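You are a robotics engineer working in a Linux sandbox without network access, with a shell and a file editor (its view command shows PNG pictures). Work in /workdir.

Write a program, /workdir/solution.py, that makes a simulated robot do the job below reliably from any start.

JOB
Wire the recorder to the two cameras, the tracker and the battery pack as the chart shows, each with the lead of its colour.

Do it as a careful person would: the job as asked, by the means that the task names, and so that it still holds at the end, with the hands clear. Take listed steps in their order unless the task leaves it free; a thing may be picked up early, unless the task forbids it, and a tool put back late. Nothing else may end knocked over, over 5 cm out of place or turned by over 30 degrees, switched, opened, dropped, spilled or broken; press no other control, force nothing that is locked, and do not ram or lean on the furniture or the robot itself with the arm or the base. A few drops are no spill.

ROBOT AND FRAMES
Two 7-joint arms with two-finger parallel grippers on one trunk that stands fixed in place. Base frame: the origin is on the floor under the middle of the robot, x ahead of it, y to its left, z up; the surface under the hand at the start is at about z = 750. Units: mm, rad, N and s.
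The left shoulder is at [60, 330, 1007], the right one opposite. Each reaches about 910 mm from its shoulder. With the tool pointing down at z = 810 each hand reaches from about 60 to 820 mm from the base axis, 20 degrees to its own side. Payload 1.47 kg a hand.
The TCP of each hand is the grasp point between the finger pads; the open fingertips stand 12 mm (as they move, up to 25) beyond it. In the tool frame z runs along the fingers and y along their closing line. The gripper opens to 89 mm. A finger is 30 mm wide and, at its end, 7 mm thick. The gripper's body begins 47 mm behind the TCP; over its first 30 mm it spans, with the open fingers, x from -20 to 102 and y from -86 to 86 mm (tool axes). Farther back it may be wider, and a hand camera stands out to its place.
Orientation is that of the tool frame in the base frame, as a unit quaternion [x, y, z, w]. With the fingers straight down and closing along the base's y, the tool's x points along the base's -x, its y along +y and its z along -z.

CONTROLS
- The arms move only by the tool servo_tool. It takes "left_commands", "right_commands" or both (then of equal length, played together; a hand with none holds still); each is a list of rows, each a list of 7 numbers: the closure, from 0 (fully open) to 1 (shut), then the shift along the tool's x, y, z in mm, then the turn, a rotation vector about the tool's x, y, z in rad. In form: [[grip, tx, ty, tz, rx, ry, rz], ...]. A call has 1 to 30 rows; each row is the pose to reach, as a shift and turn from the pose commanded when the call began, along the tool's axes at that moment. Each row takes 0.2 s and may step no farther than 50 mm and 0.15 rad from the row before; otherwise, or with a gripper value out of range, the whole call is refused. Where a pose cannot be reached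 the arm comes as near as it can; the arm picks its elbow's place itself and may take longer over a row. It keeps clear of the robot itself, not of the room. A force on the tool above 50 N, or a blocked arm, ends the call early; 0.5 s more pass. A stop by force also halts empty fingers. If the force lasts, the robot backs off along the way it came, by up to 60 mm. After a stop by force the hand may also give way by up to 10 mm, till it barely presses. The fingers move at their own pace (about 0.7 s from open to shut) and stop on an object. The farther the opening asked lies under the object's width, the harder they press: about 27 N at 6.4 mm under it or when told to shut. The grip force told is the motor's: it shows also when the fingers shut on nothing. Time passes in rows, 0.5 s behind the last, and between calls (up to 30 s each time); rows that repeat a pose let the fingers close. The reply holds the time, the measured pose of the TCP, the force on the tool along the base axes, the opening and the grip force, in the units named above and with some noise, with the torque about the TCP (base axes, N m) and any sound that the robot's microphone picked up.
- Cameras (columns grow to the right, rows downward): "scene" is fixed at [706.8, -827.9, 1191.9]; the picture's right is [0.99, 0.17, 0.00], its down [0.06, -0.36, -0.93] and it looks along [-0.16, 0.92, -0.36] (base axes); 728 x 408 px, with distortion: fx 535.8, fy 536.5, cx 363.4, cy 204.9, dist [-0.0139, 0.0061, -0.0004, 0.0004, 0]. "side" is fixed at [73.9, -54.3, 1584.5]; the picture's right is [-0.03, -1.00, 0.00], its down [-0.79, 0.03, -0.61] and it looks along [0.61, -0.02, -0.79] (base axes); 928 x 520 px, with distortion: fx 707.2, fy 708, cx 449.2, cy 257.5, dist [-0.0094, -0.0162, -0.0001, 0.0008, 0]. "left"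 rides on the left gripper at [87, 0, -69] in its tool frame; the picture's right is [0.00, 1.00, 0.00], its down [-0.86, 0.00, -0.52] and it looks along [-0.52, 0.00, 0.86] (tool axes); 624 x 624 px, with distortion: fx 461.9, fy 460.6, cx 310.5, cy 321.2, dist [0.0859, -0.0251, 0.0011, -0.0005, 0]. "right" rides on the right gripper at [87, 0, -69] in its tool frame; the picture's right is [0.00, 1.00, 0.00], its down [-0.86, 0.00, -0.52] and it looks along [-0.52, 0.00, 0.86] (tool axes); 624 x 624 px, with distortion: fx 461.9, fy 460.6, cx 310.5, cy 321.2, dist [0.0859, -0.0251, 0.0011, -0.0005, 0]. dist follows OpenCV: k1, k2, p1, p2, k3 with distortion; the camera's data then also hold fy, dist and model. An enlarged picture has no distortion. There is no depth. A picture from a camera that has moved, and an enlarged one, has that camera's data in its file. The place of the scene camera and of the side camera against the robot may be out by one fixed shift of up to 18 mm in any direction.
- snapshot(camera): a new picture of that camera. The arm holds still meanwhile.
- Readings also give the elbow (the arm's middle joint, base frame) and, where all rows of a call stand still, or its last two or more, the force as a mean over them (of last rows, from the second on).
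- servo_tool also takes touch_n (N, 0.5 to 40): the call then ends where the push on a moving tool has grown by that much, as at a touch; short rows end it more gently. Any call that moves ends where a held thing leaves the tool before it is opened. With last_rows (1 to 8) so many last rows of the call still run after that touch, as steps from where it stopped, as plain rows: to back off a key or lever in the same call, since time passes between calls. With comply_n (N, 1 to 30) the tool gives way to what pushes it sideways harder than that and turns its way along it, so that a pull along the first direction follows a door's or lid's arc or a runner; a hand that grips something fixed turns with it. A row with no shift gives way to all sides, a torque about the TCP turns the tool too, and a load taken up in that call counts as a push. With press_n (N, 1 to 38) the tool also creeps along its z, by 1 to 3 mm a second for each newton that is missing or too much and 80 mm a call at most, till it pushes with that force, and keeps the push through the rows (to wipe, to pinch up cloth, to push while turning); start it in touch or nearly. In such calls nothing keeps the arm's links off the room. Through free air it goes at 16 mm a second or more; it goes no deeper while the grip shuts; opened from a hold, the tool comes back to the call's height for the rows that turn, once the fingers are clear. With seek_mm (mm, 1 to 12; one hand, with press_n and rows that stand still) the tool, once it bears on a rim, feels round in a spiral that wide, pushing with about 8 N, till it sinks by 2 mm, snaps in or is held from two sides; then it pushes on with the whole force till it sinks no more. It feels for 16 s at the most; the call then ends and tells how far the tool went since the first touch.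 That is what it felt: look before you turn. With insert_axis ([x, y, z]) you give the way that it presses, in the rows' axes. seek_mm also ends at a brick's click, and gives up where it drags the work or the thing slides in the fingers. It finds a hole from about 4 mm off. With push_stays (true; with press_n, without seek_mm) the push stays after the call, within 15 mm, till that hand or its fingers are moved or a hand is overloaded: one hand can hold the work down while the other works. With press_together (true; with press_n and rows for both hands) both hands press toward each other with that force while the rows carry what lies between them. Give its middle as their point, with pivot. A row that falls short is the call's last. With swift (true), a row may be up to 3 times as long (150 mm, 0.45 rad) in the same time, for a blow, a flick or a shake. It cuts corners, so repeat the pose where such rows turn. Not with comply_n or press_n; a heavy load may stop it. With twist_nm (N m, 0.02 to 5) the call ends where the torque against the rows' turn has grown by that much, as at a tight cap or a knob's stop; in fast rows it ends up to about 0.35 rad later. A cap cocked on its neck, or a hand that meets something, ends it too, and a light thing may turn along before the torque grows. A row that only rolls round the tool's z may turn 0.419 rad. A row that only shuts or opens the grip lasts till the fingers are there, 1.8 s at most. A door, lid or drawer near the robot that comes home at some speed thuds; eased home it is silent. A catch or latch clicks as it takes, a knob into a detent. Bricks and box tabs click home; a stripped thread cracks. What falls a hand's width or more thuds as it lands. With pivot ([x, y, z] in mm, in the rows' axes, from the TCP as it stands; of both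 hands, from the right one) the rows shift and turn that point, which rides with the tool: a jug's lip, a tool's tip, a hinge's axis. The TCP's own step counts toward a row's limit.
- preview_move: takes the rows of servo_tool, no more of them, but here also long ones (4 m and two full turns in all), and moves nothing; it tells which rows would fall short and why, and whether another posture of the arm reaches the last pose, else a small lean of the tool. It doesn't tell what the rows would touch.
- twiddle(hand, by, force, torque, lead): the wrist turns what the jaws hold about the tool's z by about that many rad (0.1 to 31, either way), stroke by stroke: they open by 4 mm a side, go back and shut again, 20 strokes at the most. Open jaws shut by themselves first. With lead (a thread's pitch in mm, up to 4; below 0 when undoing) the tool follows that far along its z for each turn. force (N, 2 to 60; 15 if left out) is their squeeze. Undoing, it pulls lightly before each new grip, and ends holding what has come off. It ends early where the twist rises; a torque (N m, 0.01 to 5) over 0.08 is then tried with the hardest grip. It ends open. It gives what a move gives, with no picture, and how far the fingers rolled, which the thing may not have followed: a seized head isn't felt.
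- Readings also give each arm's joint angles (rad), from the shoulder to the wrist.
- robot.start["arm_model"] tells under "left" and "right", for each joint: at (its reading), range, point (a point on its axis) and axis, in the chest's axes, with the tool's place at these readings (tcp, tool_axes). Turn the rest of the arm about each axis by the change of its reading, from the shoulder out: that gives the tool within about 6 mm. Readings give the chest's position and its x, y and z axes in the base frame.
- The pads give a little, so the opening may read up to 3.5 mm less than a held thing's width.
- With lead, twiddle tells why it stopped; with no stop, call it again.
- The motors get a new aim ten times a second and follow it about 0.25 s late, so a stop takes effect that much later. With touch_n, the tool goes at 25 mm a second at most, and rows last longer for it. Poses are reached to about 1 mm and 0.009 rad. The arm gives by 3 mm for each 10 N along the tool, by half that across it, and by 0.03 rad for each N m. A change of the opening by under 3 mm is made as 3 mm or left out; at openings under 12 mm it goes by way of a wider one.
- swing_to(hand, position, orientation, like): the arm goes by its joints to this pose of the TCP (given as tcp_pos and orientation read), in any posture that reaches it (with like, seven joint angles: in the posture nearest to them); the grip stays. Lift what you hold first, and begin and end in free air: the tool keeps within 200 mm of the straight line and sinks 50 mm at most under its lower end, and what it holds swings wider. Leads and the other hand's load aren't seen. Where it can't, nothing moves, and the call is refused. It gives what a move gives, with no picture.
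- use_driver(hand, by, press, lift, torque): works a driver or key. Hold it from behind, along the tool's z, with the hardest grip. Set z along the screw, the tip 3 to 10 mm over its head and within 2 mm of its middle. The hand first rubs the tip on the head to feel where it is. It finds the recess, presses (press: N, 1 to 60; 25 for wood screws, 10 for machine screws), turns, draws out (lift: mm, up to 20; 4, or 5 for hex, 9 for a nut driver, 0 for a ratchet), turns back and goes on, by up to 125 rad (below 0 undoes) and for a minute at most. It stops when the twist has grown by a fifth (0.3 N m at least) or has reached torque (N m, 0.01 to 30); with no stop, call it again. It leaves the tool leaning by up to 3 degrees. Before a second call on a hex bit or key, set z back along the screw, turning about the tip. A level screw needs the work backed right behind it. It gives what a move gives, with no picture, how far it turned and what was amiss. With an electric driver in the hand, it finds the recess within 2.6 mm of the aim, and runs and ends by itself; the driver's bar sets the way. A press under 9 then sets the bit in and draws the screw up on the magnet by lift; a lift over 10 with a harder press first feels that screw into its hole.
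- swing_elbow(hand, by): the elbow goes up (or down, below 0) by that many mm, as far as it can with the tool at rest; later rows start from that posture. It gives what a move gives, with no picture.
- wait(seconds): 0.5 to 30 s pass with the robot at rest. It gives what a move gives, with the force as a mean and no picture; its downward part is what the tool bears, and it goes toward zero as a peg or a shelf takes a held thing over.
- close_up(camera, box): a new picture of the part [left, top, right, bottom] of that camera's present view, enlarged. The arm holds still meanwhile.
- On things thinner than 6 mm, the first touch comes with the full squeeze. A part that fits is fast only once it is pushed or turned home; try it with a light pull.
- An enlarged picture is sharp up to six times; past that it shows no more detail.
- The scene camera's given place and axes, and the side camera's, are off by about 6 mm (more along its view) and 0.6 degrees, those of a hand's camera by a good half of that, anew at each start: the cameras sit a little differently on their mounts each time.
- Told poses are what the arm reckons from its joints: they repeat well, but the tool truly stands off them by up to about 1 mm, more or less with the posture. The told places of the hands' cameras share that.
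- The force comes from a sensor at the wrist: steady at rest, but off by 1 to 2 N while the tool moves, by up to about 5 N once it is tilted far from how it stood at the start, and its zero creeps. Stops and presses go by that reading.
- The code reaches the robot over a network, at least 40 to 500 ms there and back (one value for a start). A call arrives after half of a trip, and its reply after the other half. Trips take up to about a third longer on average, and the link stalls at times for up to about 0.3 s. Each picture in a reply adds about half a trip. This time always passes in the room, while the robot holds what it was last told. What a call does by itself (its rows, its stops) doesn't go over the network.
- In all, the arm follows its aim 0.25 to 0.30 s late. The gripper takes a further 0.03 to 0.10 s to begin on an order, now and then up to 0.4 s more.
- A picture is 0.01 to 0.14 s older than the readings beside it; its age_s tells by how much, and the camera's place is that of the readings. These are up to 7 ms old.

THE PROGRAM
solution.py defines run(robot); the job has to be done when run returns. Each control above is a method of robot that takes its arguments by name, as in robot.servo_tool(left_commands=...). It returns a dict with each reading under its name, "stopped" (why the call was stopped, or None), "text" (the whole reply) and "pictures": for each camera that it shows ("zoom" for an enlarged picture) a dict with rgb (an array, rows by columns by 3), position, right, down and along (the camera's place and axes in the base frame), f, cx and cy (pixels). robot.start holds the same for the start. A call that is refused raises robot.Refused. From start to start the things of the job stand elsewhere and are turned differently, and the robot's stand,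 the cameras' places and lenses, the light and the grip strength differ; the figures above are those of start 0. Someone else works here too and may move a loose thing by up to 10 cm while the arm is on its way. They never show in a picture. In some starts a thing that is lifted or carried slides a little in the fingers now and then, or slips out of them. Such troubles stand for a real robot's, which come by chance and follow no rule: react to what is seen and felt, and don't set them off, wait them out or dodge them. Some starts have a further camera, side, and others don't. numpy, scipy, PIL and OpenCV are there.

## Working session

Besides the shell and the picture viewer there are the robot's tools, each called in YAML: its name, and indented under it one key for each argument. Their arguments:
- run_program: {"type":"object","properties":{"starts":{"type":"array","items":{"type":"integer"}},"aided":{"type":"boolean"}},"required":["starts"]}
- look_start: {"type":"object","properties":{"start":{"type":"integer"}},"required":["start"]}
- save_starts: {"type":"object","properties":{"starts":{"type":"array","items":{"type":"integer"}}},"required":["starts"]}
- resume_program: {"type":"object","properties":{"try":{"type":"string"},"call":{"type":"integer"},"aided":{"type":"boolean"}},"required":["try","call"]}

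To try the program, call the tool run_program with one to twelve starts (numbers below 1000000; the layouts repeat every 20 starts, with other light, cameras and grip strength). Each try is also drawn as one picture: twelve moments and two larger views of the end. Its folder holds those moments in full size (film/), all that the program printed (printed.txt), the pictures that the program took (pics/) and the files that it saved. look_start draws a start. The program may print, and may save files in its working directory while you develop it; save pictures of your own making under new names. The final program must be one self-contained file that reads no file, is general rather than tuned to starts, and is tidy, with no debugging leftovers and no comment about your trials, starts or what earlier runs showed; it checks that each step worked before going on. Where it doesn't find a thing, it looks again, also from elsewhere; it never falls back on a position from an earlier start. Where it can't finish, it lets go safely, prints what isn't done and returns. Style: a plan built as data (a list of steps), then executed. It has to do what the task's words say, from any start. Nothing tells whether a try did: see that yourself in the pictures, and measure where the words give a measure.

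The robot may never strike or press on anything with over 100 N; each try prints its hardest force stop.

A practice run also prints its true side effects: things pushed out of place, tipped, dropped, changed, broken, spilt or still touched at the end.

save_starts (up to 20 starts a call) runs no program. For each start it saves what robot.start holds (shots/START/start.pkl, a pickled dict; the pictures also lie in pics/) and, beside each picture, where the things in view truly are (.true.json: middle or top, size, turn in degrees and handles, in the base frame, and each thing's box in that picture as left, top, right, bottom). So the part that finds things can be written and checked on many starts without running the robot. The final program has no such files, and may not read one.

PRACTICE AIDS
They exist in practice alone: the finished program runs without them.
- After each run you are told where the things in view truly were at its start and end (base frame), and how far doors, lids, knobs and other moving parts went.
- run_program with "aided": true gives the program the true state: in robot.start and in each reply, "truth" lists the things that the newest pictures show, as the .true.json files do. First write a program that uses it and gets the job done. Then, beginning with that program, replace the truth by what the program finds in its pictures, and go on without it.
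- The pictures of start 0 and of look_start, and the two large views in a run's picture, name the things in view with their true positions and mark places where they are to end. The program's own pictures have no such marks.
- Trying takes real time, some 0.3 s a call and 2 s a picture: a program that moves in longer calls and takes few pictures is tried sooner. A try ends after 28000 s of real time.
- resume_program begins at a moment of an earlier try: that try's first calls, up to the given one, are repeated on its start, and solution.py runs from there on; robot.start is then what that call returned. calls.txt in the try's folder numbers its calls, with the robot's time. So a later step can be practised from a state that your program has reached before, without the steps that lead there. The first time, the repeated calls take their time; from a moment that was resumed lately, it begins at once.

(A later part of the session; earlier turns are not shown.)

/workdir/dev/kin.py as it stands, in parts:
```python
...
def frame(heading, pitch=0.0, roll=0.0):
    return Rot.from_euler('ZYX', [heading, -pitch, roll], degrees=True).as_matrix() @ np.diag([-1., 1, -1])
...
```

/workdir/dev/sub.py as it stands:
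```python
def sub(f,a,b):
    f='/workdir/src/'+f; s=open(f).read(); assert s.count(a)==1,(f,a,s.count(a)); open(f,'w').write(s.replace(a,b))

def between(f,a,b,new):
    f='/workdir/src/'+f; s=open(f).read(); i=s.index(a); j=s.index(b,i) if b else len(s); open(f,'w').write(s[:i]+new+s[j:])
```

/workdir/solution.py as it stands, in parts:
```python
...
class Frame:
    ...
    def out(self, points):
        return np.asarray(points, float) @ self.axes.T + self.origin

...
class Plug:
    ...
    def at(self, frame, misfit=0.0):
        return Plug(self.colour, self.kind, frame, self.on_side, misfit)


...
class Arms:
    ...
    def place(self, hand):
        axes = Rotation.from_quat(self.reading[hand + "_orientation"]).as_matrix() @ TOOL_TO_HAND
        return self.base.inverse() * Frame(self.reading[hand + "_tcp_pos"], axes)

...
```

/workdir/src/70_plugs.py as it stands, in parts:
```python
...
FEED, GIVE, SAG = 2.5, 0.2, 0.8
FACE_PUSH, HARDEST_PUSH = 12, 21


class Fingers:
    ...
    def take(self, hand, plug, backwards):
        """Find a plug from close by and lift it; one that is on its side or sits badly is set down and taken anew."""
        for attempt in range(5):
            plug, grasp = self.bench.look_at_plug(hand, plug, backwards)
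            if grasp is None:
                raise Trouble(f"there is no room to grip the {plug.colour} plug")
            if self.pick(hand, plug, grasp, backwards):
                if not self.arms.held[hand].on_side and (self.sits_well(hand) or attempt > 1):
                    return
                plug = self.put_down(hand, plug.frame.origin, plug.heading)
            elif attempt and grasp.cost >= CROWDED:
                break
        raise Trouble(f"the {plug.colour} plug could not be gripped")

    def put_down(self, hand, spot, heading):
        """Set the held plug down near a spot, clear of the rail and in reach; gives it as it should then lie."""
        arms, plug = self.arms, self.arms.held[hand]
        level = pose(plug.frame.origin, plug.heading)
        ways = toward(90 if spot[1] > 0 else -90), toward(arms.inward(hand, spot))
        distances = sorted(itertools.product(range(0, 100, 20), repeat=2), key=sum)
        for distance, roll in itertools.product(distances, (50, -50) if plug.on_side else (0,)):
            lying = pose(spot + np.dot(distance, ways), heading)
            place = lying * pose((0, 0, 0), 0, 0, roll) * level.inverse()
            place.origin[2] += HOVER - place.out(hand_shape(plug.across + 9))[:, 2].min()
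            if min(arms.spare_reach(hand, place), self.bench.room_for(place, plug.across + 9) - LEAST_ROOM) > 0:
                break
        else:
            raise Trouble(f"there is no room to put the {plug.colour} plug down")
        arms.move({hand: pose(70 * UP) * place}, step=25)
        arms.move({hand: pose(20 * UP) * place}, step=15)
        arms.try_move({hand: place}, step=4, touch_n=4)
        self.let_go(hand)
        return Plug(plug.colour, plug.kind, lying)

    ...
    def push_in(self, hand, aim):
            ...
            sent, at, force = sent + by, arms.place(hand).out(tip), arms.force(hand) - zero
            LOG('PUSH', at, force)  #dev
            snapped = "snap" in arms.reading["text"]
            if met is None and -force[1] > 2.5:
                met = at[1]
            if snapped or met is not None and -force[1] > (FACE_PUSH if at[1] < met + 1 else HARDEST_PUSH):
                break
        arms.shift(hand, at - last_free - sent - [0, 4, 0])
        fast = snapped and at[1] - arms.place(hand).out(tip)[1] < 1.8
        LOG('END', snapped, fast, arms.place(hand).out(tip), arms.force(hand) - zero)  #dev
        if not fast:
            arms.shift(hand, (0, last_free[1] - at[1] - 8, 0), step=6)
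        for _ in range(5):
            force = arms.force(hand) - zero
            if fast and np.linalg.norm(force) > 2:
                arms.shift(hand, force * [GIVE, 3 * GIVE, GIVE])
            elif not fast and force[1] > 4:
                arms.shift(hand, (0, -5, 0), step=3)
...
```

```bash
cd /workdir; cat src/20_rail.py; cat dev/build.sh dev/lint.py; grep -n -B14 -A3 "heard: pop" runs/020_start26/log.txt | sed -E 's/ q\[[^]]*\] e\[[^]]*\]//g' | cut -c1-200
```

```text
# ---------------------------------------------------------------- finding the rail

def rail_patterns(points):
    """What the rail looks like from above: weights for 'not wood', 'dark' and 'dark on top'."""
    u, v = points[..., 0], points[..., 1]
    tops = [(u > a) & (u < b) & (v > 0) & (v < DEVICE_DEPTH) for a, b in DEVICE_SPANS]
    devices = np.any(tops, axis=0)
    margin = (u > -50) & (u < 500) & (v > -25) & (v < DEVICE_DEPTH + 25) & ~devices
    dome = np.hypot(u, v - 32) < 13
    return [devices - 0.7 * margin,
            1.0 * (tops[2] | tops[4]) + 0.5 * (tops[1] | tops[3]) - 0.6 * margin,
            4.0 * dome - 2.5 * (tops[0] & ~dome)]


def rail_evidence(view, area, step):
    """Maps that answer to rail_patterns; zero where the view shows nothing."""
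    layers, seen = [], True
    for z in (0, DEVICE_TOP):
        points = grid(*area, TABLE_Z + z, step)
        colours, inside = view.sample(points)
        seen = seen & inside & view.past_fingers(points)
        layers.append(colours)
    whole = view.rgb[::4, ::4].reshape(-1, 3).astype(np.float32) + 10
    warmth = (whole[:, 0] - whole[:, 2]) / whole.sum(1)
    wood = np.median(whole[warmth > np.percentile(warmth, 75)], axis=0)
    cold = [np.clip(1.4 - 1.6 * (c[..., 0] - c[..., 2]) / (c.sum(-1) + 30) * wood.sum() / (wood[0] - wood[2]), 0, 1)
            * np.clip(2 - c.sum(-1) / wood.sum(), 0.5, 1) for c in layers]
    dark = [np.clip(1.5 - 1.8 * c.sum(-1) / wood.sum(), 0, 1) for c in layers]
    return [(layer - 0.5) * seen for layer in (np.minimum(*cold), np.minimum(*dark), dark[1])]


def guess_rail(views, step=3.0, reach=285):
    """The rail's frame, to about a centimetre, from pictures that look down on the table."""
    area = ((-150, 1200), (-850, 850))
    maps = np.sum([rail_evidence(view, area, step) for view in views], axis=0).astype(np.float32)
    window = grid((-reach, reach + 1), (-reach, reach + 1), 0, step)
    middle = np.array([225.0, DEVICE_DEPTH / 2, 0])

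    def trial(yaw):
        patterns = rail_patterns(pose((0, 0, 0), yaw).into(window) + middle)
        score = sum(cv2.matchTemplate(layer, pattern.astype(np.float32), cv2.TM_CCORR)
                    for layer, pattern in zip(maps, patterns))
        _, best, _, (col, row) = cv2.minMaxLoc(score)
        return best, yaw, (area[0][0] + reach + col * step, area[1][0] + reach + row * step, TABLE_Z)

    rough = max(trial(yaw) for yaw in np.arange(-180, 180, 4.0))[1]
    _, yaw, centre = max(trial(yaw) for yaw in rough + np.arange(-3, 3.1, 0.5))
    return pose(pose(centre, yaw).out(-middle), yaw)


FACE_SCALE = 5


def socket_pattern(socket):
    """A socket seen square on: a dark hole with a thin bright rim in the device's face."""
    half = np.array(socket.kind.hole) / 2
    count = np.round((half + 3) * FACE_SCALE)
    x, y = np.meshgrid(*[np.arange(-n, n + 1) / FACE_SCALE for n in count])
    if socket.kind is BARREL:
        out = np.hypot(x, y) - half[0]
    else:
        out = np.maximum(abs(x) - half[0], abs(y) - half[1])
    shade = np.clip(out * FACE_SCALE + 0.5, 0, 1) \
        - (1 - socket.shade) * np.clip((out - 0.75) * FACE_SCALE + 0.5, 0, 1)
    return cv2.GaussianBlur(shade.astype(np.float32), (0, 0), 0.3 * FACE_SCALE)


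def socket_scores(view, socket, radius, depth):
    """How well the socket fits at each shift within the radius, at that depth, or None if it is out of sight."""
    line = view.frame.origin - [socket.u, 0, SOCKET_Z]
    if np.linalg.norm(line) > 330 or -line[1] < 0.35 * np.linalg.norm(line):
        return None
    pattern = socket_pattern(socket)
    rows, cols = [n // 2 + radius * FACE_SCALE for n in pattern.shape]
    du, dz = np.meshgrid(np.arange(-cols, cols + 1) / FACE_SCALE, np.arange(-rows, rows + 1) / FACE_SCALE)
    face, inside = view.sample(np.stack([socket.u + du, 0 * du + depth, SOCKET_Z + dz], -1))
    if inside.mean() < 0.9:
        return None
    return cv2.matchTemplate(face.mean(-1), pattern, cv2.TM_CCOEFF_NORMED)


def sight_sockets(view, radius, depths):
    """The sockets that a view shows, as (view, socket, pixel); they must agree on one shift of the rail."""
    slack, trials = 3 * FACE_SCALE, []
    for depth in depths:
        scores = {s: socket_scores(view, s, radius, depth) for s in SOCKETS}
        scores = {s: score for s, score in scores.items() if score is not None}
        joint = sum(np.clip(ndimage.maximum_filter(score, slack), 0, 1) ** 6 for score in scores.values())
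        trials.append((np.max(joint), depth, joint, scores))
    best, depth, joint, scores = max(trials)
    if not scores:
        return []
    near = ndimage.maximum_filter(joint == best, 2 * slack)
    near[[0, -1], :] = near[:, [0, -1]] = False
    found = []
    for socket, score in scores.items():
        row, col = np.unravel_index(np.where(near, score, -1).argmax(), score.shape)
        lines = score[row, col - 1:col + 2], score[row - 1:row + 2, col]
        if score[row, col] < 0.75 or any(b <= max(a, c) for a, b, c in lines):
            continue
        fine = [(a - c) / (2 * (a - 2 * b + c)) for a, b, c in lines]
        du, dz = (np.array([col, row]) + fine) / FACE_SCALE - radius
        found.append((view, socket, view.project([socket.u + du, depth, SOCKET_Z + dz])))
    return found


def adjust(rail, sightings):
    """The rail's frame and each hand camera's mounting error that best explain the sightings."""
    spread = np.array([20, 20, 1.0, 4] + [3, 3, 6, 0.4, 0.4, 0.4] * 2)

    def unpack(x):
        return rail * pose((x[0], x[1], x[2] + TABLE_Z - rail.origin[2]), x[3]), dict(zip(HANDS, (x[4:10], x[10:])))

    def misfit(x):
        frame, mounts = unpack(x)
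        errors = [view.project(frame.out([socket.u, 0, SOCKET_Z]), view.told.nudged(mounts[view.hand])) - pixel
                  for view, socket, pixel in sightings]
        return np.r_[np.ravel(errors) / 0.6, x / spread]

    fit = least_squares(misfit, np.zeros(16), loss="soft_l1", f_scale=2.0)
    return *unpack(fit.x), float(np.median(abs(fit.fun[:-16]))) * 0.6


def calibrate(rail, views):
    """The rail's frame and the mounting errors, from a wide and then a narrow search for the sockets."""
    mounts = {hand: np.zeros(6) for hand in HANDS}
    for radius, depths in ((16, range(-24, 25, 4)), (5, (-3, 0, 3)), (4, (0,))):
        for view in views:
            view.frame = rail.inverse() * view.told.nudged(mounts[view.hand])
        sightings = [sighting for view in views for sighting in sight_sockets(view, radius, depths)]
        if not sightings:
            raise Trouble("the sockets are not where the rail seemed to be")
        rail, mounts, error = adjust(rail, sightings)
    counts = [sum(seen.hand == view.hand for seen, _, _ in sightings) for view in views]
    LOG('CAL', rail.origin, angles_of(rail.axes)[0], mounts, error, counts)  #dev
    if min(counts) < 5 or error > 1.0:
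        raise Trouble("the sockets could not be made out")
    return rail, mounts


#!/bin/bash
cd /workdir
if [ "$1" = final ]; then cat src/[0-8]*.py | grep -v '#dev$' > solution.py
else cat src/[0-8]*.py $@ dev/dbg.py > solution.py; fi
python3 -m py_compile solution.py
import ast,builtins,sys,re
src=open('/workdir/solution.py').read(); t=ast.parse(src)
defs=set(dir(builtins)); used=set(); attrs=set(); funcs={}
for n in ast.walk(t):
    if isinstance(n,(ast.FunctionDef,ast.ClassDef)): defs.add(n.name); funcs[n.name]=1
    elif isinstance(n,ast.arg): defs.add(n.arg)
    elif isinstance(n,ast.alias): defs.add((n.asname or n.name).split('.')[0])
    elif isinstance(n,ast.ExceptHandler) and n.name: defs.add(n.name)
    elif isinstance(n,ast.Name): (defs if isinstance(n.ctx,ast.Store) else used).add(n.id)
    elif isinstance(n,ast.Attribute):
        if isinstance(n.ctx,ast.Store): funcs.setdefault(n.attr,0)
        else: attrs.add(n.attr)
print('undefined',used-defs)
print('unused',[f for f in funcs if f not in used|attrs and not f.startswith('__')],[n for n in defs-set(dir(builtins))-used-set(funcs)])
print('unknown members',{m for m in re.findall(r'(?:arms|bench|fingers|self|job|plug|table)\.(\w+)',src) if m not in funcs})
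print('long',[i+1 for i,l in enumerate(src.split('\n')) if len(l)>120 and '#dev' not in l][:12])
539-380s 310 shift<push_in<<genexpr>  | L [204.6 -26.0 60.5] [89.6 -1.3 0.3] F[1.1 -13.6 -1.7] w17.2/28
540-PUSH [204.97   3.12  35.6 ] [  0.83 -12.87  -1.1 ]
541-380s 311 shift<push_in<<genexpr>  | L [204.6 -25.7 60.6] [89.4 -1.5 0.4] F[-0.2 -14.9 -0.8] w17.2/28
542-PUSH [205.08   3.24  35.59] [ -0.51 -14.21  -0.2 ]
543-381s 312 shift<push_in<<genexpr>  | L [204.6 -25.1 60.5] [89.3 -1.6 0.4] F[0.6 -17.3 -1.6] w17.2/28
544-PUSH [205.04   3.82  35.44] [  0.26 -16.55  -1.  ]
545-382s 313 shift<push_in<<genexpr>  | L [204.4 -24.7 60.6] [89.1 -1.8 0.4] F[1.8 -19.7 -1.9] w17.2/29
546-PUSH [205.04   4.13  35.41] [  1.46 -19.02  -1.3 ]
547-383s 314 shift<push_in<<genexpr>  | L [204.6 -23.8 60.6] [89.2 -1.9 0.4] F[-0.7 -20.8 -0.2] w17.2/28
548-PUSH [205.08   4.93  35.35] [ -1.01 -20.08   0.4 ]
549-384s 315 shift<push_in<<genexpr>  | L [204.4 -23.3 60.7] [88.9 -2.1 0.3] F[1.9 -23.0 -2.3] w17.2/28
550-PUSH [205.03   5.36  35.38] [  1.6  -22.28  -1.7 ]
551-385s 316 shift<push_in<<genexpr>  | L [205.2 -20.4 60.0] [90.9 0.5 0.3] F[-3.0 5.7 1.9] w17.2/28 || heard: snap
552-END False False [204.91   9.46  36.  ] [-3.25  6.37  2.5 ]
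553:386s 317 shift<push_in<<genexpr>  | L [204.2 -41.6 59.6] [90.3 -0.1 0.1] F[0.1 -0.3 -0.5] w17.2/28 || heard: pop
554-387s 318 shift<push_in<<genexpr>  | L [204.1 -38.3 60.9] [90.4 -0.1 0.1] F[0.5 -0.2 -0.4] w17.2/28
555-PUSH [204.16  -8.66  36.61] [0.35 0.07 0.1 ]
556-388s 319 shift<push_in<<genexpr>  | L [203.8 -35.9 60.7] [90.3 -0.2 0.2] F[0.1 -0.1 -0.6] w17.2/28
```

```bash
cd /workdir; cat > /tmp/e.py <<'EOF'
exec(open('/workdir/dev/sub.py').read())
sub('70_plugs.py', """        fast = snapped and at[1] - arms.place(hand).out(tip)[1] < 1.8
""", """        snapped = snapped or "snap" in arms.reading["text"]
        fast = snapped and at[1] - arms.place(hand).out(tip)[1] < 1.8
""")
sub('70_plugs.py', """                plug = self.put_down(hand, plug.frame.origin, plug.heading)
""", """                plug = self.put_down(hand, plug.frame.origin, plug.heading, TIPPING * (-1) ** attempt)
""")
sub('70_plugs.py', '''    def put_down(self, hand, spot, heading):
        """Set the held plug down near a spot, clear of the rail and in reach; gives it as it should then lie."""
''', '''    def put_down(self, hand, spot, heading, tipping=TIPPING):
        """Set the held plug down near a spot, tipped over if it is on its side; gives it as it should then lie."""
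''')
sub('70_plugs.py', "(50, -50) if plug.on_side", "(tipping, -tipping) if plug.on_side")
sub('70_plugs.py', "FACE_PUSH, HARDEST_PUSH = 12, 21\n", "FACE_PUSH, HARDEST_PUSH = 12, 21\nTIPPING = 50\n")
EOF
python3 /tmp/e.py; dev/build.sh final; python3 dev/lint.py; wc solution.py; grep -nE "LOG|_pk|_sys|open\(|#dev|import os" solution.py; grep -n "#" solution.py
```

```text
undefined set()
unused ['run'] ['_']
unknown members set()
long []
 1476  8827 73810 solution.py
51:# ---------------------------------------------------------------- geometry
163:# ---------------------------------------------------------------- finding the rail
302:# ---------------------------------------------------------------- the chart, the leads and their plugs
574:# ---------------------------------------------------------------- choosing grasps
702:# ---------------------------------------------------------------- moving the arms
874:# ---------------------------------------------------------------- what is known of the bench
994:# ---------------------------------------------------------------- handling single plugs
1181:# ---------------------------------------------------------------- whole leads, and the plan
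1199:    # ---- making a lead ready
1274:    # ---- taking a lead to its sockets
1356:    # ---- after trouble
1414:    # ---- the plans
```

run_program:
  starts: [200,201,202,203,204,205,206,207,208,209]

```text
start 200: the program ran to its end; ended at 759 s after 462 calls; force stops 0; side effects: none; picture: runs/027_start200/film.png
truly, at the start (base frame, mm): yellow lead middle [623.0, 4.0, 753.0]; yellow plug middle [783.0, -101.0, 757.0], turned -126.0 degrees; yellow plug middle [462.0, 110.0, 757.0], turned 57.0 degrees; red lead middle [638.0, -93.0, 752.0]; red plug middle [488.0, 25.0, 755.0], turned 52.0 degrees; red plug middle [787.0, -209.0, 755.0], turned -128.0 degrees; blue lead middle [725.0, 32.0, 752.0]; blue plug middle [857.0, -106.0, 755.0], turned -136.0 degrees; blue plug middle [594.0, 168.0, 755.0], turned 44.0 degrees; green lead middle [695.0, -26.0, 752.0]; green plug middle [563.0, 111.0, 756.0], turned 44.0 degrees; green plug middle [829.0, -161.0, 756.0], turned -132.0 degrees; camera box middle [785.0, -439.0, 771.0], turned -41.0 degrees; wiring chart middle [792.0, 158.0, 883.0], turned -44.0 degrees; shipping label middle [877.0, -340.0, 825.0], turned -45.0 degrees
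truly, at the end (base frame, mm): yellow lead middle [384.0, -115.0, 767.0]; yellow plug middle [507.0, -101.0, 786.0], turned -45.0 degrees; yellow plug middle [391.0, 16.0, 786.0], turned -45.0 degrees; red lead middle [527.0, -259.0, 769.0]; red plug middle [534.0, -131.0, 786.0], turned -45.0 degrees; red plug middle [646.0, -245.0, 786.0], turned -45.0 degrees; blue lead middle [443.0, -174.0, 767.0]; blue plug middle [562.0, -159.0, 786.0], turned -45.0 degrees; blue plug middle [448.0, -46.0, 786.0], turned -45.0 degrees; green lead middle [587.0, -317.0, 767.0]; green plug middle [591.0, -187.0, 786.0], turned -45.0 degrees; green plug middle [708.0, -304.0, 786.0], turned -45.0 degrees; shipping label middle [877.0, -340.0, 825.0], turned -45.0 degrees; camera box middle [785.0, -439.0, 771.0], turned -41.0 degrees; label feeder middle [895.0, -321.0, 787.0], turned -45.0 degrees; return carton left bottom flap middle [905.0, -594.0, 759.0], turned to 0.0 degrees (shut 90.0, open 0.0)
truly, parts that move: return carton left bottom flap turns from 90 (shut) to 0 (open) degrees: 0 at the start, 0 to 0 on the way, 0 at the end; return carton left wall turns from 90 (shut) to 0 (open) degrees: 2 at the start, 2 to 2 on the way, 2 at the end
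find the rail
read the chart
look over the table
lay the blue lead ready
take one of its plugs
take its other plug
carry it over the rail
plug it into the camera B socket
plug it into the recorder CAM B socket
check the sockets and look over the table
lay the yellow lead ready
take one of its plugs
take its other plug
carry it over the rail
plug it into the tracker socket
plug it into the recorder NET socket
check the sockets and look over the table
lay the green lead ready
take one of its plugs
take its other plug
carry it over the rail
plug it into the recorder POWER socket
plug it into the battery socket
check the sockets and look over the table
lay the red lead ready
take one of its plugs
take its other plug
carry it over the rail
plug it into the recorder CAM A socket
plug it into the camera A socket
check the sockets and look over the table
All four leads are plugged in.

start 201: the program ran to its end; ended at 937 s after 667 calls; force stops 0; side effects: none; picture: runs/027_start201/film.png
truly, at the start (base frame, mm): yellow lead middle [680.0, 30.0, 753.0]; yellow plug middle [821.0, -100.0, 757.0], turned -137.0 degrees; yellow plug middle [537.0, 158.0, 757.0], turned 46.0 degrees; red lead middle [618.0, -48.0, 752.0]; red plug middle [484.0, 87.0, 755.0], turned 45.0 degrees; red plug middle [751.0, -183.0, 755.0], turned -135.0 degrees; blue lead middle [743.0, 16.0, 752.0]; blue plug middle [878.0, -119.0, 755.0], turned -135.0 degrees; blue plug middle [609.0, 150.0, 755.0], turned 45.0 degrees; green lead middle [740.0, -53.0, 753.0]; green plug middle [591.0, 61.0, 756.0], turned 54.0 degrees; green plug middle [884.0, -176.0, 756.0], turned -128.0 degrees
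truly, at the end (base frame, mm): yellow lead middle [386.0, -117.0, 766.0]; yellow plug middle [507.0, -101.0, 785.0], turned -45.0 degrees; yellow plug middle [391.0, 16.0, 785.0], turned -45.0 degrees; red lead middle [528.0, -258.0, 765.0]; red plug middle [534.0, -131.0, 786.0], turned -45.0 degrees; red plug middle [646.0, -245.0, 785.0], turned -45.0 degrees; blue lead middle [443.0, -171.0, 764.0]; blue plug middle [562.0, -159.0, 786.0], turned -45.0 degrees; blue plug middle [448.0, -47.0, 786.0], turned -45.0 degrees; green lead middle [591.0, -318.0, 765.0]; green plug middle [591.0, -187.0, 786.0], turned -45.0 degrees; green plug middle [707.0, -304.0, 786.0], turned -45.0 degrees; shipping label middle [877.0, -340.0, 825.0], turned -45.0 degrees; camera box middle [785.0, -439.0, 771.0], turned -41.0 degrees; label feeder middle [895.0, -321.0, 787.0], turned -45.0 degrees; return carton left top flap middle [1032.0, -467.0, 759.0], turned to 0.0 degrees (shut 90.0, open 0.0)
truly, parts that move: return carton left bottom flap turns from 90 (shut) to 0 (open) degrees: 0 at the start, 0 to 0 on the way, 0 at the end; return carton left wall turns from 90 (shut) to 0 (open) degrees: 2 at the start, 2 to 2 on the way, 2 at the end; return carton left top flap turns from 90 (shut) to 0 (open) degrees: 0 at the start, 0 to 0 on the way, 0 at the end; return carton front top flap turns from 90 (shut) to 0 (open) degrees: 0 at the start, 0 to 0 on the way, 0 at the end
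find the rail
read the chart
look over the table
lay the red lead ready
take one of its plugs
take its other plug
carry it over the rail
plug it into the recorder CAM A socket
plug it into the camera A socket
check the sockets and look over the table
lay the blue lead ready
take one of its plugs
take its other plug
carry it over the rail
plug it into the camera B socket
plug it into the recorder CAM B socket
check the sockets and look over the table
lay the green lead ready
take one of its plugs
take its other plug
carry it over the rail
plug it into the recorder POWER socket
plug it into the battery socket
check the sockets and look over the table
lay the yellow lead ready
take one of its plugs
take its other plug
carry it over the rail
plug it into the tracker socket
plug it into the recorder NET socket
check the sockets and look over the table
All four leads are plugged in.

start 202: the program ran to its end; ended at 889 s after 584 calls; force stops 0; side effects: none; picture: runs/027_start202/film.png
truly, at the start (base frame, mm): yellow lead middle [732.0, 20.0, 753.0]; yellow plug middle [884.0, -90.0, 757.0], turned -116.0 degrees; yellow plug middle [601.0, 158.0, 757.0], turned 42.0 degrees; red lead middle [678.0, -114.0, 752.0]; red plug middle [557.0, 31.0, 755.0], turned 40.0 degrees; red plug middle [803.0, -253.0, 755.0], turned -135.0 degrees; blue lead middle [763.0, -44.0, 754.0]; blue plug middle [887.0, -185.0, 755.0], turned -131.0 degrees; blue plug middle [660.0, 113.0, 755.0], turned 31.0 degrees; green lead middle [655.0, -36.0, 752.0]; green plug middle [525.0, 99.0, 756.0], turned 48.0 degrees; green plug middle [763.0, -190.0, 756.0], turned -151.0 degrees
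truly, at the end (base frame, mm): yellow lead middle [384.0, -116.0, 767.0]; yellow plug middle [507.0, -101.0, 786.0], turned -45.0 degrees; yellow plug middle [391.0, 16.0, 786.0], turned -45.0 degrees; red lead middle [528.0, -259.0, 767.0]; red plug middle [534.0, -131.0, 786.0], turned -45.0 degrees; red plug middle [646.0, -245.0, 786.0], turned -45.0 degrees; blue lead middle [444.0, -175.0, 768.0]; blue plug middle [563.0, -159.0, 786.0], turned -45.0 degrees; blue plug middle [448.0, -47.0, 786.0], turned -45.0 degrees; green lead middle [586.0, -318.0, 767.0]; green plug middle [591.0, -187.0, 786.0], turned -45.0 degrees; green plug middle [707.0, -304.0, 785.0], turned -45.0 degrees; shipping label middle [877.0, -340.0, 825.0], turned -45.0 degrees; camera box middle [785.0, -439.0, 771.0], turned -41.0 degrees; label feeder middle [895.0, -321.0, 787.0], turned -45.0 degrees; return carton left bottom flap middle [905.0, -594.0, 759.0], turned to 0.0 degrees (shut 90.0, open 0.0)
truly, parts that move: return carton left bottom flap turns from 90 (shut) to 0 (open) degrees: 0 at the start, 0 to 0 on the way, 0 at the end; return carton left wall turns from 90 (shut) to 0 (open) degrees: 2 at the start, 2 to 2 on the way, 2 at the end
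find the rail
read the chart
look over the table
lay the red lead ready
take one of its plugs
take its other plug
carry it over the rail
plug it into the recorder CAM A socket
plug it into the camera A socket
check the sockets and look over the table
lay the green lead ready
take one of its plugs
take its other plug
carry it over the rail
plug it into the recorder POWER socket
plug it into the battery socket
check the sockets and look over the table
lay the blue lead ready
take one of its plugs
take its other plug
carry it over the rail
plug it into the camera B socket
plug it into the recorder CAM B socket
check the sockets and look over the table
lay the yellow lead ready
take one of its plugs
take its other plug
carry it over the rail
plug it into the tracker socket
plug it into the recorder NET socket
check the sockets and look over the table
All four leads are plugged in.

start 203: the program ran to its end; ended at 751 s after 462 calls; force stops 0; side effects: none; picture: runs/027_start203/film.png
truly, at the start (base frame, mm): yellow lead middle [652.0, 42.0, 753.0]; yellow plug middle [794.0, -88.0, 757.0], turned -132.0 degrees; yellow plug middle [509.0, 171.0, 757.0], turned 48.0 degrees; red lead middle [605.0, -61.0, 752.0]; red plug middle [489.0, 90.0, 755.0], turned 38.0 degrees; red plug middle [722.0, -210.0, 755.0], turned -142.0 degrees; blue lead middle [722.0, 32.0, 752.0]; blue plug middle [859.0, -100.0, 755.0], turned -134.0 degrees; blue plug middle [587.0, 164.0, 755.0], turned 46.0 degrees; green lead middle [715.0, -56.0, 752.0]; green plug middle [582.0, 82.0, 756.0], turned 44.0 degrees; green plug middle [850.0, -190.0, 756.0], turned -136.0 degrees
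truly, at the end (base frame, mm): yellow lead middle [385.0, -116.0, 767.0]; yellow plug middle [507.0, -101.0, 786.0], turned -45.0 degrees; yellow plug middle [391.0, 16.0, 786.0], turned -45.0 degrees; red lead middle [528.0, -260.0, 767.0]; red plug middle [534.0, -131.0, 785.0], turned -45.0 degrees; red plug middle [646.0, -245.0, 786.0], turned -45.0 degrees; blue lead middle [443.0, -174.0, 768.0]; blue plug middle [563.0, -159.0, 786.0], turned -45.0 degrees; blue plug middle [448.0, -47.0, 786.0], turned -45.0 degrees; green lead middle [587.0, -318.0, 767.0]; green plug middle [591.0, -187.0, 786.0], turned -45.0 degrees; green plug middle [708.0, -304.0, 786.0], turned -45.0 degrees; shipping label middle [877.0, -340.0, 825.0], turned -45.0 degrees; camera box middle [785.0, -439.0, 771.0], turned -41.0 degrees; label feeder middle [895.0, -321.0, 787.0], turned -45.0 degrees; return carton left bottom flap middle [905.0, -594.0, 759.0], turned to 0.0 degrees (shut 90.0, open 0.0)
truly, parts that move: return carton left bottom flap turns from 90 (shut) to 0 (open) degrees: 0 at the start, 0 to 0 on the way, 0 at the end; return carton left wall turns from 90 (shut) to 0 (open) degrees: 2 at the start, 2 to 2 on the way, 2 at the end
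find the rail
read the chart
look over the table
lay the yellow lead ready
take one of its plugs
take its other plug
carry it over the rail
plug it into the tracker socket
plug it into the recorder NET socket
check the sockets and look over the table
lay the green lead ready
take one of its plugs
take its other plug
carry it over the rail
plug it into the recorder POWER socket
plug it into the battery socket
check the sockets and look over the table
lay the red lead ready
take one of its plugs
take its other plug
carry it over the rail
plug it into the recorder CAM A socket
plug it into the camera A socket
check the sockets and look over the table
lay the blue lead ready
take one of its plugs
take its other plug
carry it over the rail
plug it into the camera B socket
plug it into the recorder CAM B socket
check the sockets and look over the table
All four leads are plugged in.

start 204: the program ran to its end; ended at 784 s after 477 calls; force stops 0; side effects: none; picture: runs/027_start204/film.png
truly, at the start (base frame, mm): yellow lead middle [625.0, 16.0, 753.0]; yellow plug middle [782.0, -87.0, 757.0], turned -117.0 degrees; yellow plug middle [482.0, 142.0, 757.0], turned 49.0 degrees; red lead middle [634.0, -108.0, 752.0]; red plug middle [504.0, 31.0, 755.0], turned 43.0 degrees; red plug middle [763.0, -246.0, 755.0], turned -137.0 degrees; blue lead middle [744.0, 7.0, 752.0]; blue plug middle [879.0, -127.0, 755.0], turned -135.0 degrees; blue plug middle [609.0, 140.0, 755.0], turned 45.0 degrees; green lead middle [709.0, -48.0, 752.0]; green plug middle [578.0, 91.0, 756.0], turned 40.0 degrees; green plug middle [846.0, -182.0, 756.0], turned -134.0 degrees
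truly, at the end (base frame, mm): yellow lead middle [385.0, -116.0, 766.0]; yellow plug middle [507.0, -101.0, 785.0], turned -45.0 degrees; yellow plug middle [391.0, 16.0, 786.0], turned -45.0 degrees; red lead middle [527.0, -259.0, 768.0]; red plug middle [534.0, -131.0, 785.0], turned -45.0 degrees; red plug middle [647.0, -245.0, 786.0], turned -45.0 degrees; blue lead middle [443.0, -174.0, 768.0]; blue plug middle [562.0, -159.0, 786.0], turned -45.0 degrees; blue plug middle [449.0, -47.0, 786.0], turned -45.0 degrees; green lead middle [586.0, -317.0, 767.0]; green plug middle [591.0, -187.0, 786.0], turned -45.0 degrees; green plug middle [708.0, -304.0, 786.0], turned -45.0 degrees; shipping label middle [877.0, -340.0, 825.0], turned -45.0 degrees; camera box middle [785.0, -439.0, 771.0], turned -41.0 degrees; label feeder middle [895.0, -321.0, 787.0], turned -45.0 degrees; return carton left bottom flap middle [905.0, -594.0, 759.0], turned to 0.0 degrees (shut 90.0, open 0.0)
truly, parts that move: return carton left bottom flap turns from 90 (shut) to 0 (open) degrees: 0 at the start, 0 to 0 on the way, 0 at the end; return carton left wall turns from 90 (shut) to 0 (open) degrees: 2 at the start, 2 to 2 on the way, 2 at the end
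find the rail
read the chart
look over the table
lay the yellow lead ready
take one of its plugs
take its other plug
carry it over the rail
plug it into the tracker socket
plug it into the recorder NET socket
check the sockets and look over the table
lay the blue lead ready
take one of its plugs
take its other plug
carry it over the rail
plug it into the camera B socket
plug it into the recorder CAM B socket
check the sockets and look over the table
lay the green lead ready
take one of its plugs
take its other plug
carry it over the rail
plug it into the recorder POWER socket
plug it into the battery socket
check the sockets and look over the table
lay the red lead ready
take one of its plugs
take its other plug
carry it over the rail
plug it into the recorder CAM A socket
plug it into the camera A socket
check the sockets and look over the table
All four leads are plugged in.

start 205: the program ran to its end; ended at 697 s after 478 calls; force stops 0; side effects: none; picture: runs/027_start205/film.png
truly, at the start (base frame, mm): yellow lead middle [635.0, 0.0, 756.0]; yellow plug middle [784.0, -111.0, 758.0], turned -118.0 degrees; yellow plug middle [508.0, 141.0, 757.0], turned 42.0 degrees; red lead middle [583.0, -29.0, 752.0]; red plug middle [462.0, 119.0, 755.0], turned 39.0 degrees; red plug middle [703.0, -175.0, 755.0], turned -141.0 degrees; blue lead middle [719.0, -52.0, 752.0]; blue plug middle [808.0, -216.0, 755.0], turned -140.0 degrees; blue plug middle [636.0, 114.0, 755.0], turned 28.0 degrees; green lead middle [699.0, -59.0, 753.0]; green plug middle [537.0, 9.0, 756.0], turned 90.0 degrees; green plug middle [839.0, -182.0, 756.0], turned -130.0 degrees; wiring chart middle [785.0, 160.0, 883.0], turned -46.0 degrees
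truly, at the end (base frame, mm): yellow lead middle [385.0, -115.0, 767.0]; yellow plug middle [507.0, -101.0, 786.0], turned -45.0 degrees; yellow plug middle [391.0, 16.0, 786.0], turned -45.0 degrees; red lead middle [529.0, -261.0, 769.0]; red plug middle [534.0, -131.0, 786.0], turned -45.0 degrees; red plug middle [646.0, -245.0, 786.0], turned -45.0 degrees; blue lead middle [445.0, -176.0, 768.0]; blue plug middle [562.0, -159.0, 786.0], turned -45.0 degrees; blue plug middle [448.0, -47.0, 786.0], turned -45.0 degrees; green lead middle [587.0, -317.0, 767.0]; green plug middle [591.0, -187.0, 786.0], turned -45.0 degrees; green plug middle [707.0, -304.0, 786.0], turned -45.0 degrees; shipping label middle [877.0, -340.0, 825.0], turned -45.0 degrees; camera box middle [785.0, -439.0, 771.0], turned -41.0 degrees; label feeder middle [895.0, -321.0, 787.0], turned -45.0 degrees; return carton left bottom flap middle [905.0, -594.0, 759.0], turned to 0.0 degrees (shut 90.0, open 0.0)
truly, parts that move: return carton left bottom flap turns from 90 (shut) to 0 (open) degrees: 0 at the start, 0 to 0 on the way, 0 at the end; return carton left wall turns from 90 (shut) to 0 (open) degrees: 2 at the start, 2 to 2 on the way, 2 at the end
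find the rail
read the chart
look over the table
lay the yellow lead ready
take one of its plugs
take its other plug
carry it over the rail
plug it into the tracker socket
plug it into the recorder NET socket
check the sockets and look over the table
lay the green lead ready
take one of its plugs
take its other plug
carry it over the rail
plug it into the recorder POWER socket
plug it into the battery socket
check the sockets and look over the table
lay the blue lead ready
take one of its plugs
take its other plug
carry it over the rail
plug it into the camera B socket
plug it into the recorder CAM B socket
check the sockets and look over the table
lay the red lead ready
take one of its plugs
take its other plug
carry it over the rail
plug it into the recorder CAM A socket
plug it into the camera A socket
check the sockets and look over the table
All four leads are plugged in.

start 206: the program ran to its end; ended at 744 s after 457 calls; force stops 0; side effects: none; picture: runs/027_start206/film.png
truly, at the start (base frame, mm): yellow lead middle [630.0, 18.0, 753.0]; yellow plug middle [786.0, -87.0, 757.0], turned -138.0 degrees; yellow plug middle [497.0, 152.0, 757.0], turned 29.0 degrees; red lead middle [599.0, -35.0, 752.0]; red plug middle [465.0, 100.0, 755.0], turned 45.0 degrees; red plug middle [732.0, -170.0, 755.0], turned -135.0 degrees; blue lead middle [747.0, -11.0, 752.0]; blue plug middle [874.0, -153.0, 755.0], turned -139.0 degrees; blue plug middle [637.0, 143.0, 755.0], turned 26.0 degrees; green lead middle [644.0, 45.0, 753.0]; green plug middle [544.0, 204.0, 756.0], turned 29.0 degrees; green plug middle [749.0, -111.0, 756.0], turned -137.0 degrees
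truly, at the end (base frame, mm): yellow lead middle [385.0, -116.0, 767.0]; yellow plug middle [507.0, -101.0, 786.0], turned -45.0 degrees; yellow plug middle [391.0, 16.0, 786.0], turned -45.0 degrees; red lead middle [528.0, -259.0, 766.0]; red plug middle [534.0, -131.0, 786.0], turned -45.0 degrees; red plug middle [646.0, -245.0, 785.0], turned -45.0 degrees; blue lead middle [443.0, -175.0, 769.0]; blue plug middle [562.0, -159.0, 786.0], turned -45.0 degrees; blue plug middle [449.0, -47.0, 786.0], turned -45.0 degrees; green lead middle [587.0, -318.0, 766.0]; green plug middle [591.0, -187.0, 786.0], turned -45.0 degrees; green plug middle [707.0, -304.0, 785.0], turned -45.0 degrees; shipping label middle [877.0, -340.0, 825.0], turned -45.0 degrees; camera box middle [785.0, -439.0, 771.0], turned -41.0 degrees; label feeder middle [895.0, -321.0, 787.0], turned -45.0 degrees; return carton left bottom flap middle [905.0, -594.0, 759.0], turned to 0.0 degrees (shut 90.0, open 0.0)
truly, parts that move: return carton left bottom flap turns from 90 (shut) to 0 (open) degrees: 0 at the start, 0 to 0 on the way, 0 at the end; return carton left wall turns from 90 (shut) to 0 (open) degrees: 2 at the start, 2 to 2 on the way, 2 at the end
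find the rail
read the chart
look over the table
lay the green lead ready
take one of its plugs
take its other plug
carry it over the rail
plug it into the recorder POWER socket
plug it into the battery socket
check the sockets and look over the table
lay the yellow lead ready
take one of its plugs
take its other plug
carry it over the rail
plug it into the tracker socket
plug it into the recorder NET socket
check the sockets and look over the table
lay the red lead ready
take one of its plugs
take its other plug
carry it over the rail
plug it into the recorder CAM A socket
plug it into the camera A socket
check the sockets and look over the table
lay the blue lead ready
take one of its plugs
take its other plug
carry it over the rail
plug it into the camera B socket
plug it into the recorder CAM B socket
check the sockets and look over the table
All four leads are plugged in.

start 207: the program ran to its end; ended at 714 s after 451 calls; force stops 0; side effects: none; picture: runs/027_start207/film.png
truly, at the start (base frame, mm): yellow lead middle [706.0, 14.0, 753.0]; yellow plug middle [851.0, -112.0, 757.0], turned -131.0 degrees; yellow plug middle [561.0, 140.0, 757.0], turned 49.0 degrees; red lead middle [588.0, -32.0, 753.0]; red plug middle [471.0, 117.0, 755.0], turned 39.0 degrees; red plug middle [708.0, -177.0, 755.0], turned -140.0 degrees; blue lead middle [745.0, 29.0, 752.0]; blue plug middle [886.0, -98.0, 755.0], turned -132.0 degrees; blue plug middle [604.0, 156.0, 755.0], turned 48.0 degrees; green lead middle [647.0, -96.0, 753.0]; green plug middle [500.0, 20.0, 756.0], turned 56.0 degrees; green plug middle [791.0, -219.0, 756.0], turned -130.0 degrees
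truly, at the end (base frame, mm): yellow lead middle [385.0, -116.0, 767.0]; yellow plug middle [507.0, -101.0, 786.0], turned -45.0 degrees; yellow plug middle [391.0, 16.0, 786.0], turned -45.0 degrees; red lead middle [527.0, -259.0, 768.0]; red plug middle [534.0, -131.0, 786.0], turned -45.0 degrees; red plug middle [646.0, -245.0, 785.0], turned -45.0 degrees; blue lead middle [443.0, -174.0, 768.0]; blue plug middle [562.0, -159.0, 786.0], turned -45.0 degrees; blue plug middle [448.0, -47.0, 786.0], turned -45.0 degrees; green lead middle [587.0, -318.0, 767.0]; green plug middle [591.0, -187.0, 786.0], turned -45.0 degrees; green plug middle [708.0, -304.0, 786.0], turned -45.0 degrees; shipping label middle [877.0, -340.0, 825.0], turned -45.0 degrees; camera box middle [785.0, -439.0, 771.0], turned -41.0 degrees; label feeder middle [895.0, -321.0, 787.0], turned -45.0 degrees; return carton left bottom flap middle [905.0, -594.0, 759.0], turned to 0.0 degrees (shut 90.0, open 0.0)
truly, parts that move: return carton left bottom flap turns from 90 (shut) to 0 (open) degrees: 0 at the start, 0 to 0 on the way, 0 at the end; return carton left wall turns from 90 (shut) to 0 (open) degrees: 2 at the start, 2 to 2 on the way, 2 at the end
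find the rail
read the chart
look over the table
lay the yellow lead ready
take one of its plugs
take its other plug
carry it over the rail
plug it into the tracker socket
plug it into the recorder NET socket
check the sockets and look over the table
lay the blue lead ready
take one of its plugs
take its other plug
carry it over the rail
plug it into the camera B socket
plug it into the recorder CAM B socket
check the sockets and look over the table
lay the green lead ready
take one of its plugs
take its other plug
carry it over the rail
plug it into the recorder POWER socket
plug it into the battery socket
check the sockets and look over the table
lay the red lead ready
take one of its plugs
take its other plug
carry it over the rail
plug it into the recorder CAM A socket
plug it into the camera A socket
check the sockets and look over the table
All four leads are plugged in.

start 208: the program ran to its end; ended at 695 s after 421 calls; force stops 0; side effects: none; picture: runs/027_start208/film.png
truly, at the start (base frame, mm): yellow lead middle [691.0, 74.0, 753.0]; yellow plug middle [827.0, -62.0, 757.0], turned -130.0 degrees; yellow plug middle [570.0, 225.0, 757.0], turned 35.0 degrees; red lead middle [660.0, -100.0, 752.0]; red plug middle [544.0, 52.0, 755.0], turned 37.0 degrees; red plug middle [775.0, -250.0, 755.0], turned -143.0 degrees; blue lead middle [775.0, -28.0, 752.0]; blue plug middle [883.0, -185.0, 755.0], turned -145.0 degrees; blue plug middle [668.0, 129.0, 755.0], turned 35.0 degrees; green lead middle [650.0, 10.0, 752.0]; green plug middle [522.0, 151.0, 756.0], turned 42.0 degrees; green plug middle [779.0, -131.0, 756.0], turned -138.0 degrees
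truly, at the end (base frame, mm): yellow lead middle [385.0, -116.0, 766.0]; yellow plug middle [507.0, -101.0, 785.0], turned -45.0 degrees; yellow plug middle [391.0, 16.0, 786.0], turned -45.0 degrees; red lead middle [528.0, -259.0, 766.0]; red plug middle [534.0, -131.0, 786.0], turned -45.0 degrees; red plug middle [646.0, -245.0, 785.0], turned -45.0 degrees; blue lead middle [443.0, -175.0, 768.0]; blue plug middle [563.0, -159.0, 786.0], turned -45.0 degrees; blue plug middle [448.0, -47.0, 785.0], turned -45.0 degrees; green lead middle [586.0, -318.0, 767.0]; green plug middle [591.0, -187.0, 786.0], turned -45.0 degrees; green plug middle [707.0, -304.0, 786.0], turned -45.0 degrees; shipping label middle [877.0, -340.0, 825.0], turned -45.0 degrees; camera box middle [785.0, -439.0, 771.0], turned -41.0 degrees; label feeder middle [895.0, -321.0, 787.0], turned -45.0 degrees; return carton left wall middle [969.0, -530.0, 759.0], turned to 2.0 degrees (shut 90.0, open 0.0)
truly, parts that move: return carton left bottom flap turns from 90 (shut) to 0 (open) degrees: 0 at the start, 0 to 0 on the way, 0 at the end; return carton left wall turns from 90 (shut) to 0 (open) degrees: 2 at the start, 2 to 2 on the way, 2 at the end
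find the rail
read the chart
look over the table
lay the red lead ready
take one of its plugs
take its other plug
carry it over the rail
plug it into the recorder CAM A socket
plug it into the camera A socket
check the sockets and look over the table
lay the green lead ready
take one of its plugs
take its other plug
carry it over the rail
plug it into the recorder POWER socket
plug it into the battery socket
check the sockets and look over the table
lay the yellow lead ready
take one of its plugs
take its other plug
carry it over the rail
plug it into the tracker socket
plug it into the recorder NET socket
check the sockets and look over the table
lay the blue lead ready
take one of its plugs
take its other plug
carry it over the rail
plug it into the camera B socket
plug it into the recorder CAM B socket
check the sockets and look over the table
All four leads are plugged in.

start 209: the program ran to its end; ended at 4715 s after 2815 calls; force stops 1, the hardest at 50 N; side effects: none; picture: runs/027_start209/film.png
truly, at the start (base frame, mm): yellow lead middle [639.0, 25.0, 753.0]; yellow plug middle [787.0, -89.0, 757.0], turned -122.0 degrees; yellow plug middle [497.0, 150.0, 757.0], turned 53.0 degrees; red lead middle [613.0, -93.0, 752.0]; red plug middle [473.0, 36.0, 755.0], turned 47.0 degrees; red plug middle [753.0, -221.0, 755.0], turned -133.0 degrees; blue lead middle [749.0, 3.0, 752.0]; blue plug middle [889.0, -126.0, 755.0], turned -133.0 degrees; blue plug middle [610.0, 132.0, 755.0], turned 47.0 degrees; green lead middle [722.0, -67.0, 753.0]; green plug middle [586.0, 61.0, 757.0], turned 46.0 degrees; green plug middle [852.0, -204.0, 756.0], turned -136.0 degrees
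truly, at the end (base frame, mm): yellow lead middle [646.0, -34.0, 765.0]; yellow plug middle [734.0, -44.0, 760.0], turned -122.0 degrees; yellow plug middle [669.0, 92.0, 758.0], turned -128.0 degrees; red lead middle [528.0, -259.0, 767.0]; red plug middle [534.0, -131.0, 785.0], turned -45.0 degrees; red plug middle [646.0, -245.0, 785.0], turned -45.0 degrees; blue lead middle [444.0, -175.0, 767.0]; blue plug middle [562.0, -159.0, 785.0], turned -45.0 degrees; blue plug middle [449.0, -47.0, 786.0], turned -44.0 degrees; green lead middle [629.0, -246.0, 798.0]; green plug middle [591.0, -187.0, 787.0], turned -45.0 degrees; green plug middle [707.0, -304.0, 786.0], turned -45.0 degrees; shipping label middle [877.0, -340.0, 825.0], turned -45.0 degrees; camera box middle [785.0, -439.0, 771.0], turned -41.0 degrees; label feeder middle [895.0, -321.0, 787.0], turned -45.0 degrees
truly, parts that move: return carton left bottom flap turns from 90 (shut) to 0 (open) degrees: 0 at the start, 0 to 0 on the way, 0 at the end; return carton left wall turns from 90 (shut) to 0 (open) degrees: 2 at the start, 2 to 2 on the way, 2 at the end
d not be gripped.
look over the table
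lay the yellow lead ready
take one of its plugs
Planning anew: the yellow plug could not be gripped.
look over the table
lay the yellow lead ready
take one of its plugs
Planning anew: the yellow plug could not be gripped.
look over the table
lay the yellow lead ready
take one of its plugs
Planning anew: the yellow plug is not where it was.
look over the table
lay the yellow lead ready
take one of its plugs
Planning anew: the yellow plug could not be gripped.
look over the table
lay the yellow lead ready
take one of its plugs
Planning anew: the yellow plug could not be gripped.
look over the table
lay the yellow lead ready
take one of its plugs
Planning anew: the yellow plug could not be gripped.
look over the table
lay the yellow lead ready
take one of its plugs
Planning anew: the yellow plug could not be gripped.
look over the table
lay the yellow lead ready
take one of its plugs
Planning anew: the yellow plug could not be gripped.
look over the table
lay the yellow lead ready
take one of its plugs
Planning anew: the yellow plug could not be gripped.
look over the table
lay the yellow lead ready
take one of its plugs
take its other plug
Planning anew: the yellow plug could not be gripped.
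look over the table
lay the yellow lead ready
take one of its plugs
Planning anew: a hand did not get where it was sent.
look over the table
lay the yellow lead ready
take one of its plugs
Planning anew: the yellow plug could not be gripped.
look over the table
lay the yellow lead ready
take one of its plugs
Planning anew: the yellow plug could not be gripped.
look over the table
lay the yellow lead ready
take one of its plugs
Planning anew: the yellow plug is not where it was.
look over the table
lay the yellow lead ready
take one of its plugs
Planning anew: the yellow plug could not be gripped.
look over the table
lay the yellow lead ready
take one of its plugs
Planning anew: the yellow plug could not be gripped.
look over the table
lay the yellow lead ready
take one of its plugs
Planning anew: the yellow plug could not be gripped.
look over the table
lay the yellow lead ready
take one of its plugs
Planning anew: the yellow plug could not be gripped.
look over the table
lay the yellow lead ready
take one of its plugs
Planning anew: the yellow plug could not be gripped.
look over the table
lay the yellow lead ready
take one of its plugs
Planning anew: the yellow plug is not where it was.
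Not done. Still empty: tracker, recorder NET
```

```bash
cd /workdir; head -n 75 runs/027_start209/printed.txt | cut -c1-160; ls runs/027_start209 runs/027_start209/film; ls runs/027_start209/pics | wc -l; head -c 1500 runs/027_start209/calls.txt
```

```text
find the rail
read the chart
look over the table
lay the blue lead ready
take one of its plugs
take its other plug
carry it over the rail
plug it into the camera B socket
plug it into the recorder CAM B socket
check the sockets and look over the table
lay the red lead ready
take one of its plugs
take its other plug
carry it over the rail
plug it into the recorder CAM A socket
plug it into the camera A socket
check the sockets and look over the table
lay the green lead ready
take one of its plugs
take its other plug
carry it over the rail
plug it into the recorder POWER socket
plug it into the battery socket
check the sockets and look over the table
lay the yellow lead ready
take one of its plugs
take its other plug
Planning anew: the yellow plug slipped out of the left hand.
take its other plug
Planning anew: the yellow plug could not be gripped.
take its other plug
Planning anew: the yellow plug is not where it was.
look over the table
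lay the yellow lead ready
take one of its plugs
Planning anew: the yellow plug could not be gripped.
look over the table
lay the yellow lead ready
take one of its plugs
Planning anew: the yellow plug could not be gripped.
look over the table
lay the yellow lead ready
take one of its plugs
Planning anew: the yellow plug could not be gripped.
look over the table
lay the yellow lead ready
take one of its plugs
Planning anew: the yellow plug could not be gripped.
look over the table
lay the yellow lead ready
take one of its plugs
Planning anew: the yellow plug is not where it was.
look over the table
lay the yellow lead ready
take one of its plugs
Planning anew: the yellow plug could not be gripped.
look over the table
lay the yellow lead ready
take one of its plugs
Planning anew: the yellow plug could not be gripped.
look over the table
lay the yellow lead ready
take one of its plugs
Planning anew: the yellow plug could not be gripped.
look over the table
lay the yellow lead ready
take one of its plugs
Planning anew: the yellow plug could not be gripped.
look over the table
lay the yellow lead ready
take one of its plugs
Planning anew: the yellow plug could not be gripped.
look over the table
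lay the yellow lead ready
take one of its plugs
runs/027_start209:
calls.txt
film
film.png
pics
printed.txt
solution.py

runs/027_start209/film:
00_0s.png
01_90s.png
02_250s.png
03_479s.png
04_811s.png
05_1115s.png
06_1684s.png
07_2303s.png
08_2832s.png
09_3310s.png
10_4072s.png
11_4715s.png
566
1 6.5 s swing_to
2 10.7 s swing_to
3 15.4 s servo_tool
4 17.5 s servo_tool
5 18.7 s wait
6 18.8 s snapshot
7 23.6 s servo_tool
8 26.7 s servo_tool
9 27.9 s wait
10 28.0 s snapshot
11 30.5 s servo_tool
12 31.7 s wait
13 31.9 s snapshot
14 33.8 s servo_tool
15 35.0 s wait
16 35.2 s snapshot
17 40.4 s servo_tool
18 43.7 s servo_tool
19 44.9 s wait
20 45.0 s snapshot
21 47.2 s servo_tool
22 48.4 s wait
23 48.5 s snapshot
24 50.9 s servo_tool
25 52.1 s wait
26 52.3 s snapshot
27 54.8 s servo_tool
28 56.0 s wait
29 56.2 s snapshot
30 65.4 s servo_tool
31 66.6 s wait
32 66.8 s snapshot
33 70.2 s servo_tool
34 71.4 s wait
35 71.6 s snapshot
36 76.5 s servo_tool
37 77.8 s servo_tool
38 79.0 s wait
39 79.1 s snapshot
40 83.1 s servo_tool
41 85.1 s servo_tool
42 86.3 s wait
43 86.5 s snapshot
44 89.7 s servo_tool
45 90.9 s wait
46 91.1 s snapshot
47 94.7 s servo_tool
48 103.6 s servo_tool
49 105.7 s servo_tool
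50 106.8 s wait
51 107.0 s snapshot
52 108.7 s servo_tool
53 109.6 s servo_tool
54 113.3 s servo_tool
55 114.6 s servo_tool
56 116.1 s servo_tool
57 117.5 s servo_tool
58 117.7 s close_up
59 121.7 s servo_tool
60 124.5 s servo_tool
61 125.8 s servo_tool
62 128.7 s servo_tool
63 129.9 s wait
64 130.1 s snapshot
65 132.8 s servo_tool
66 133.9 s wait
67 134.1 s snapshot
68 135.8 s servo_tool
69 137.6 s servo_tool
70 141.3 s servo_tool
71 143.4 s servo_tool
72 144.7 s servo_tool
73 146.3 s servo_tool
74 146.5 s close_up
75 149.0 s servo_tool
76 151.5 s servo_tool
77 155.5 s servo_tool
```

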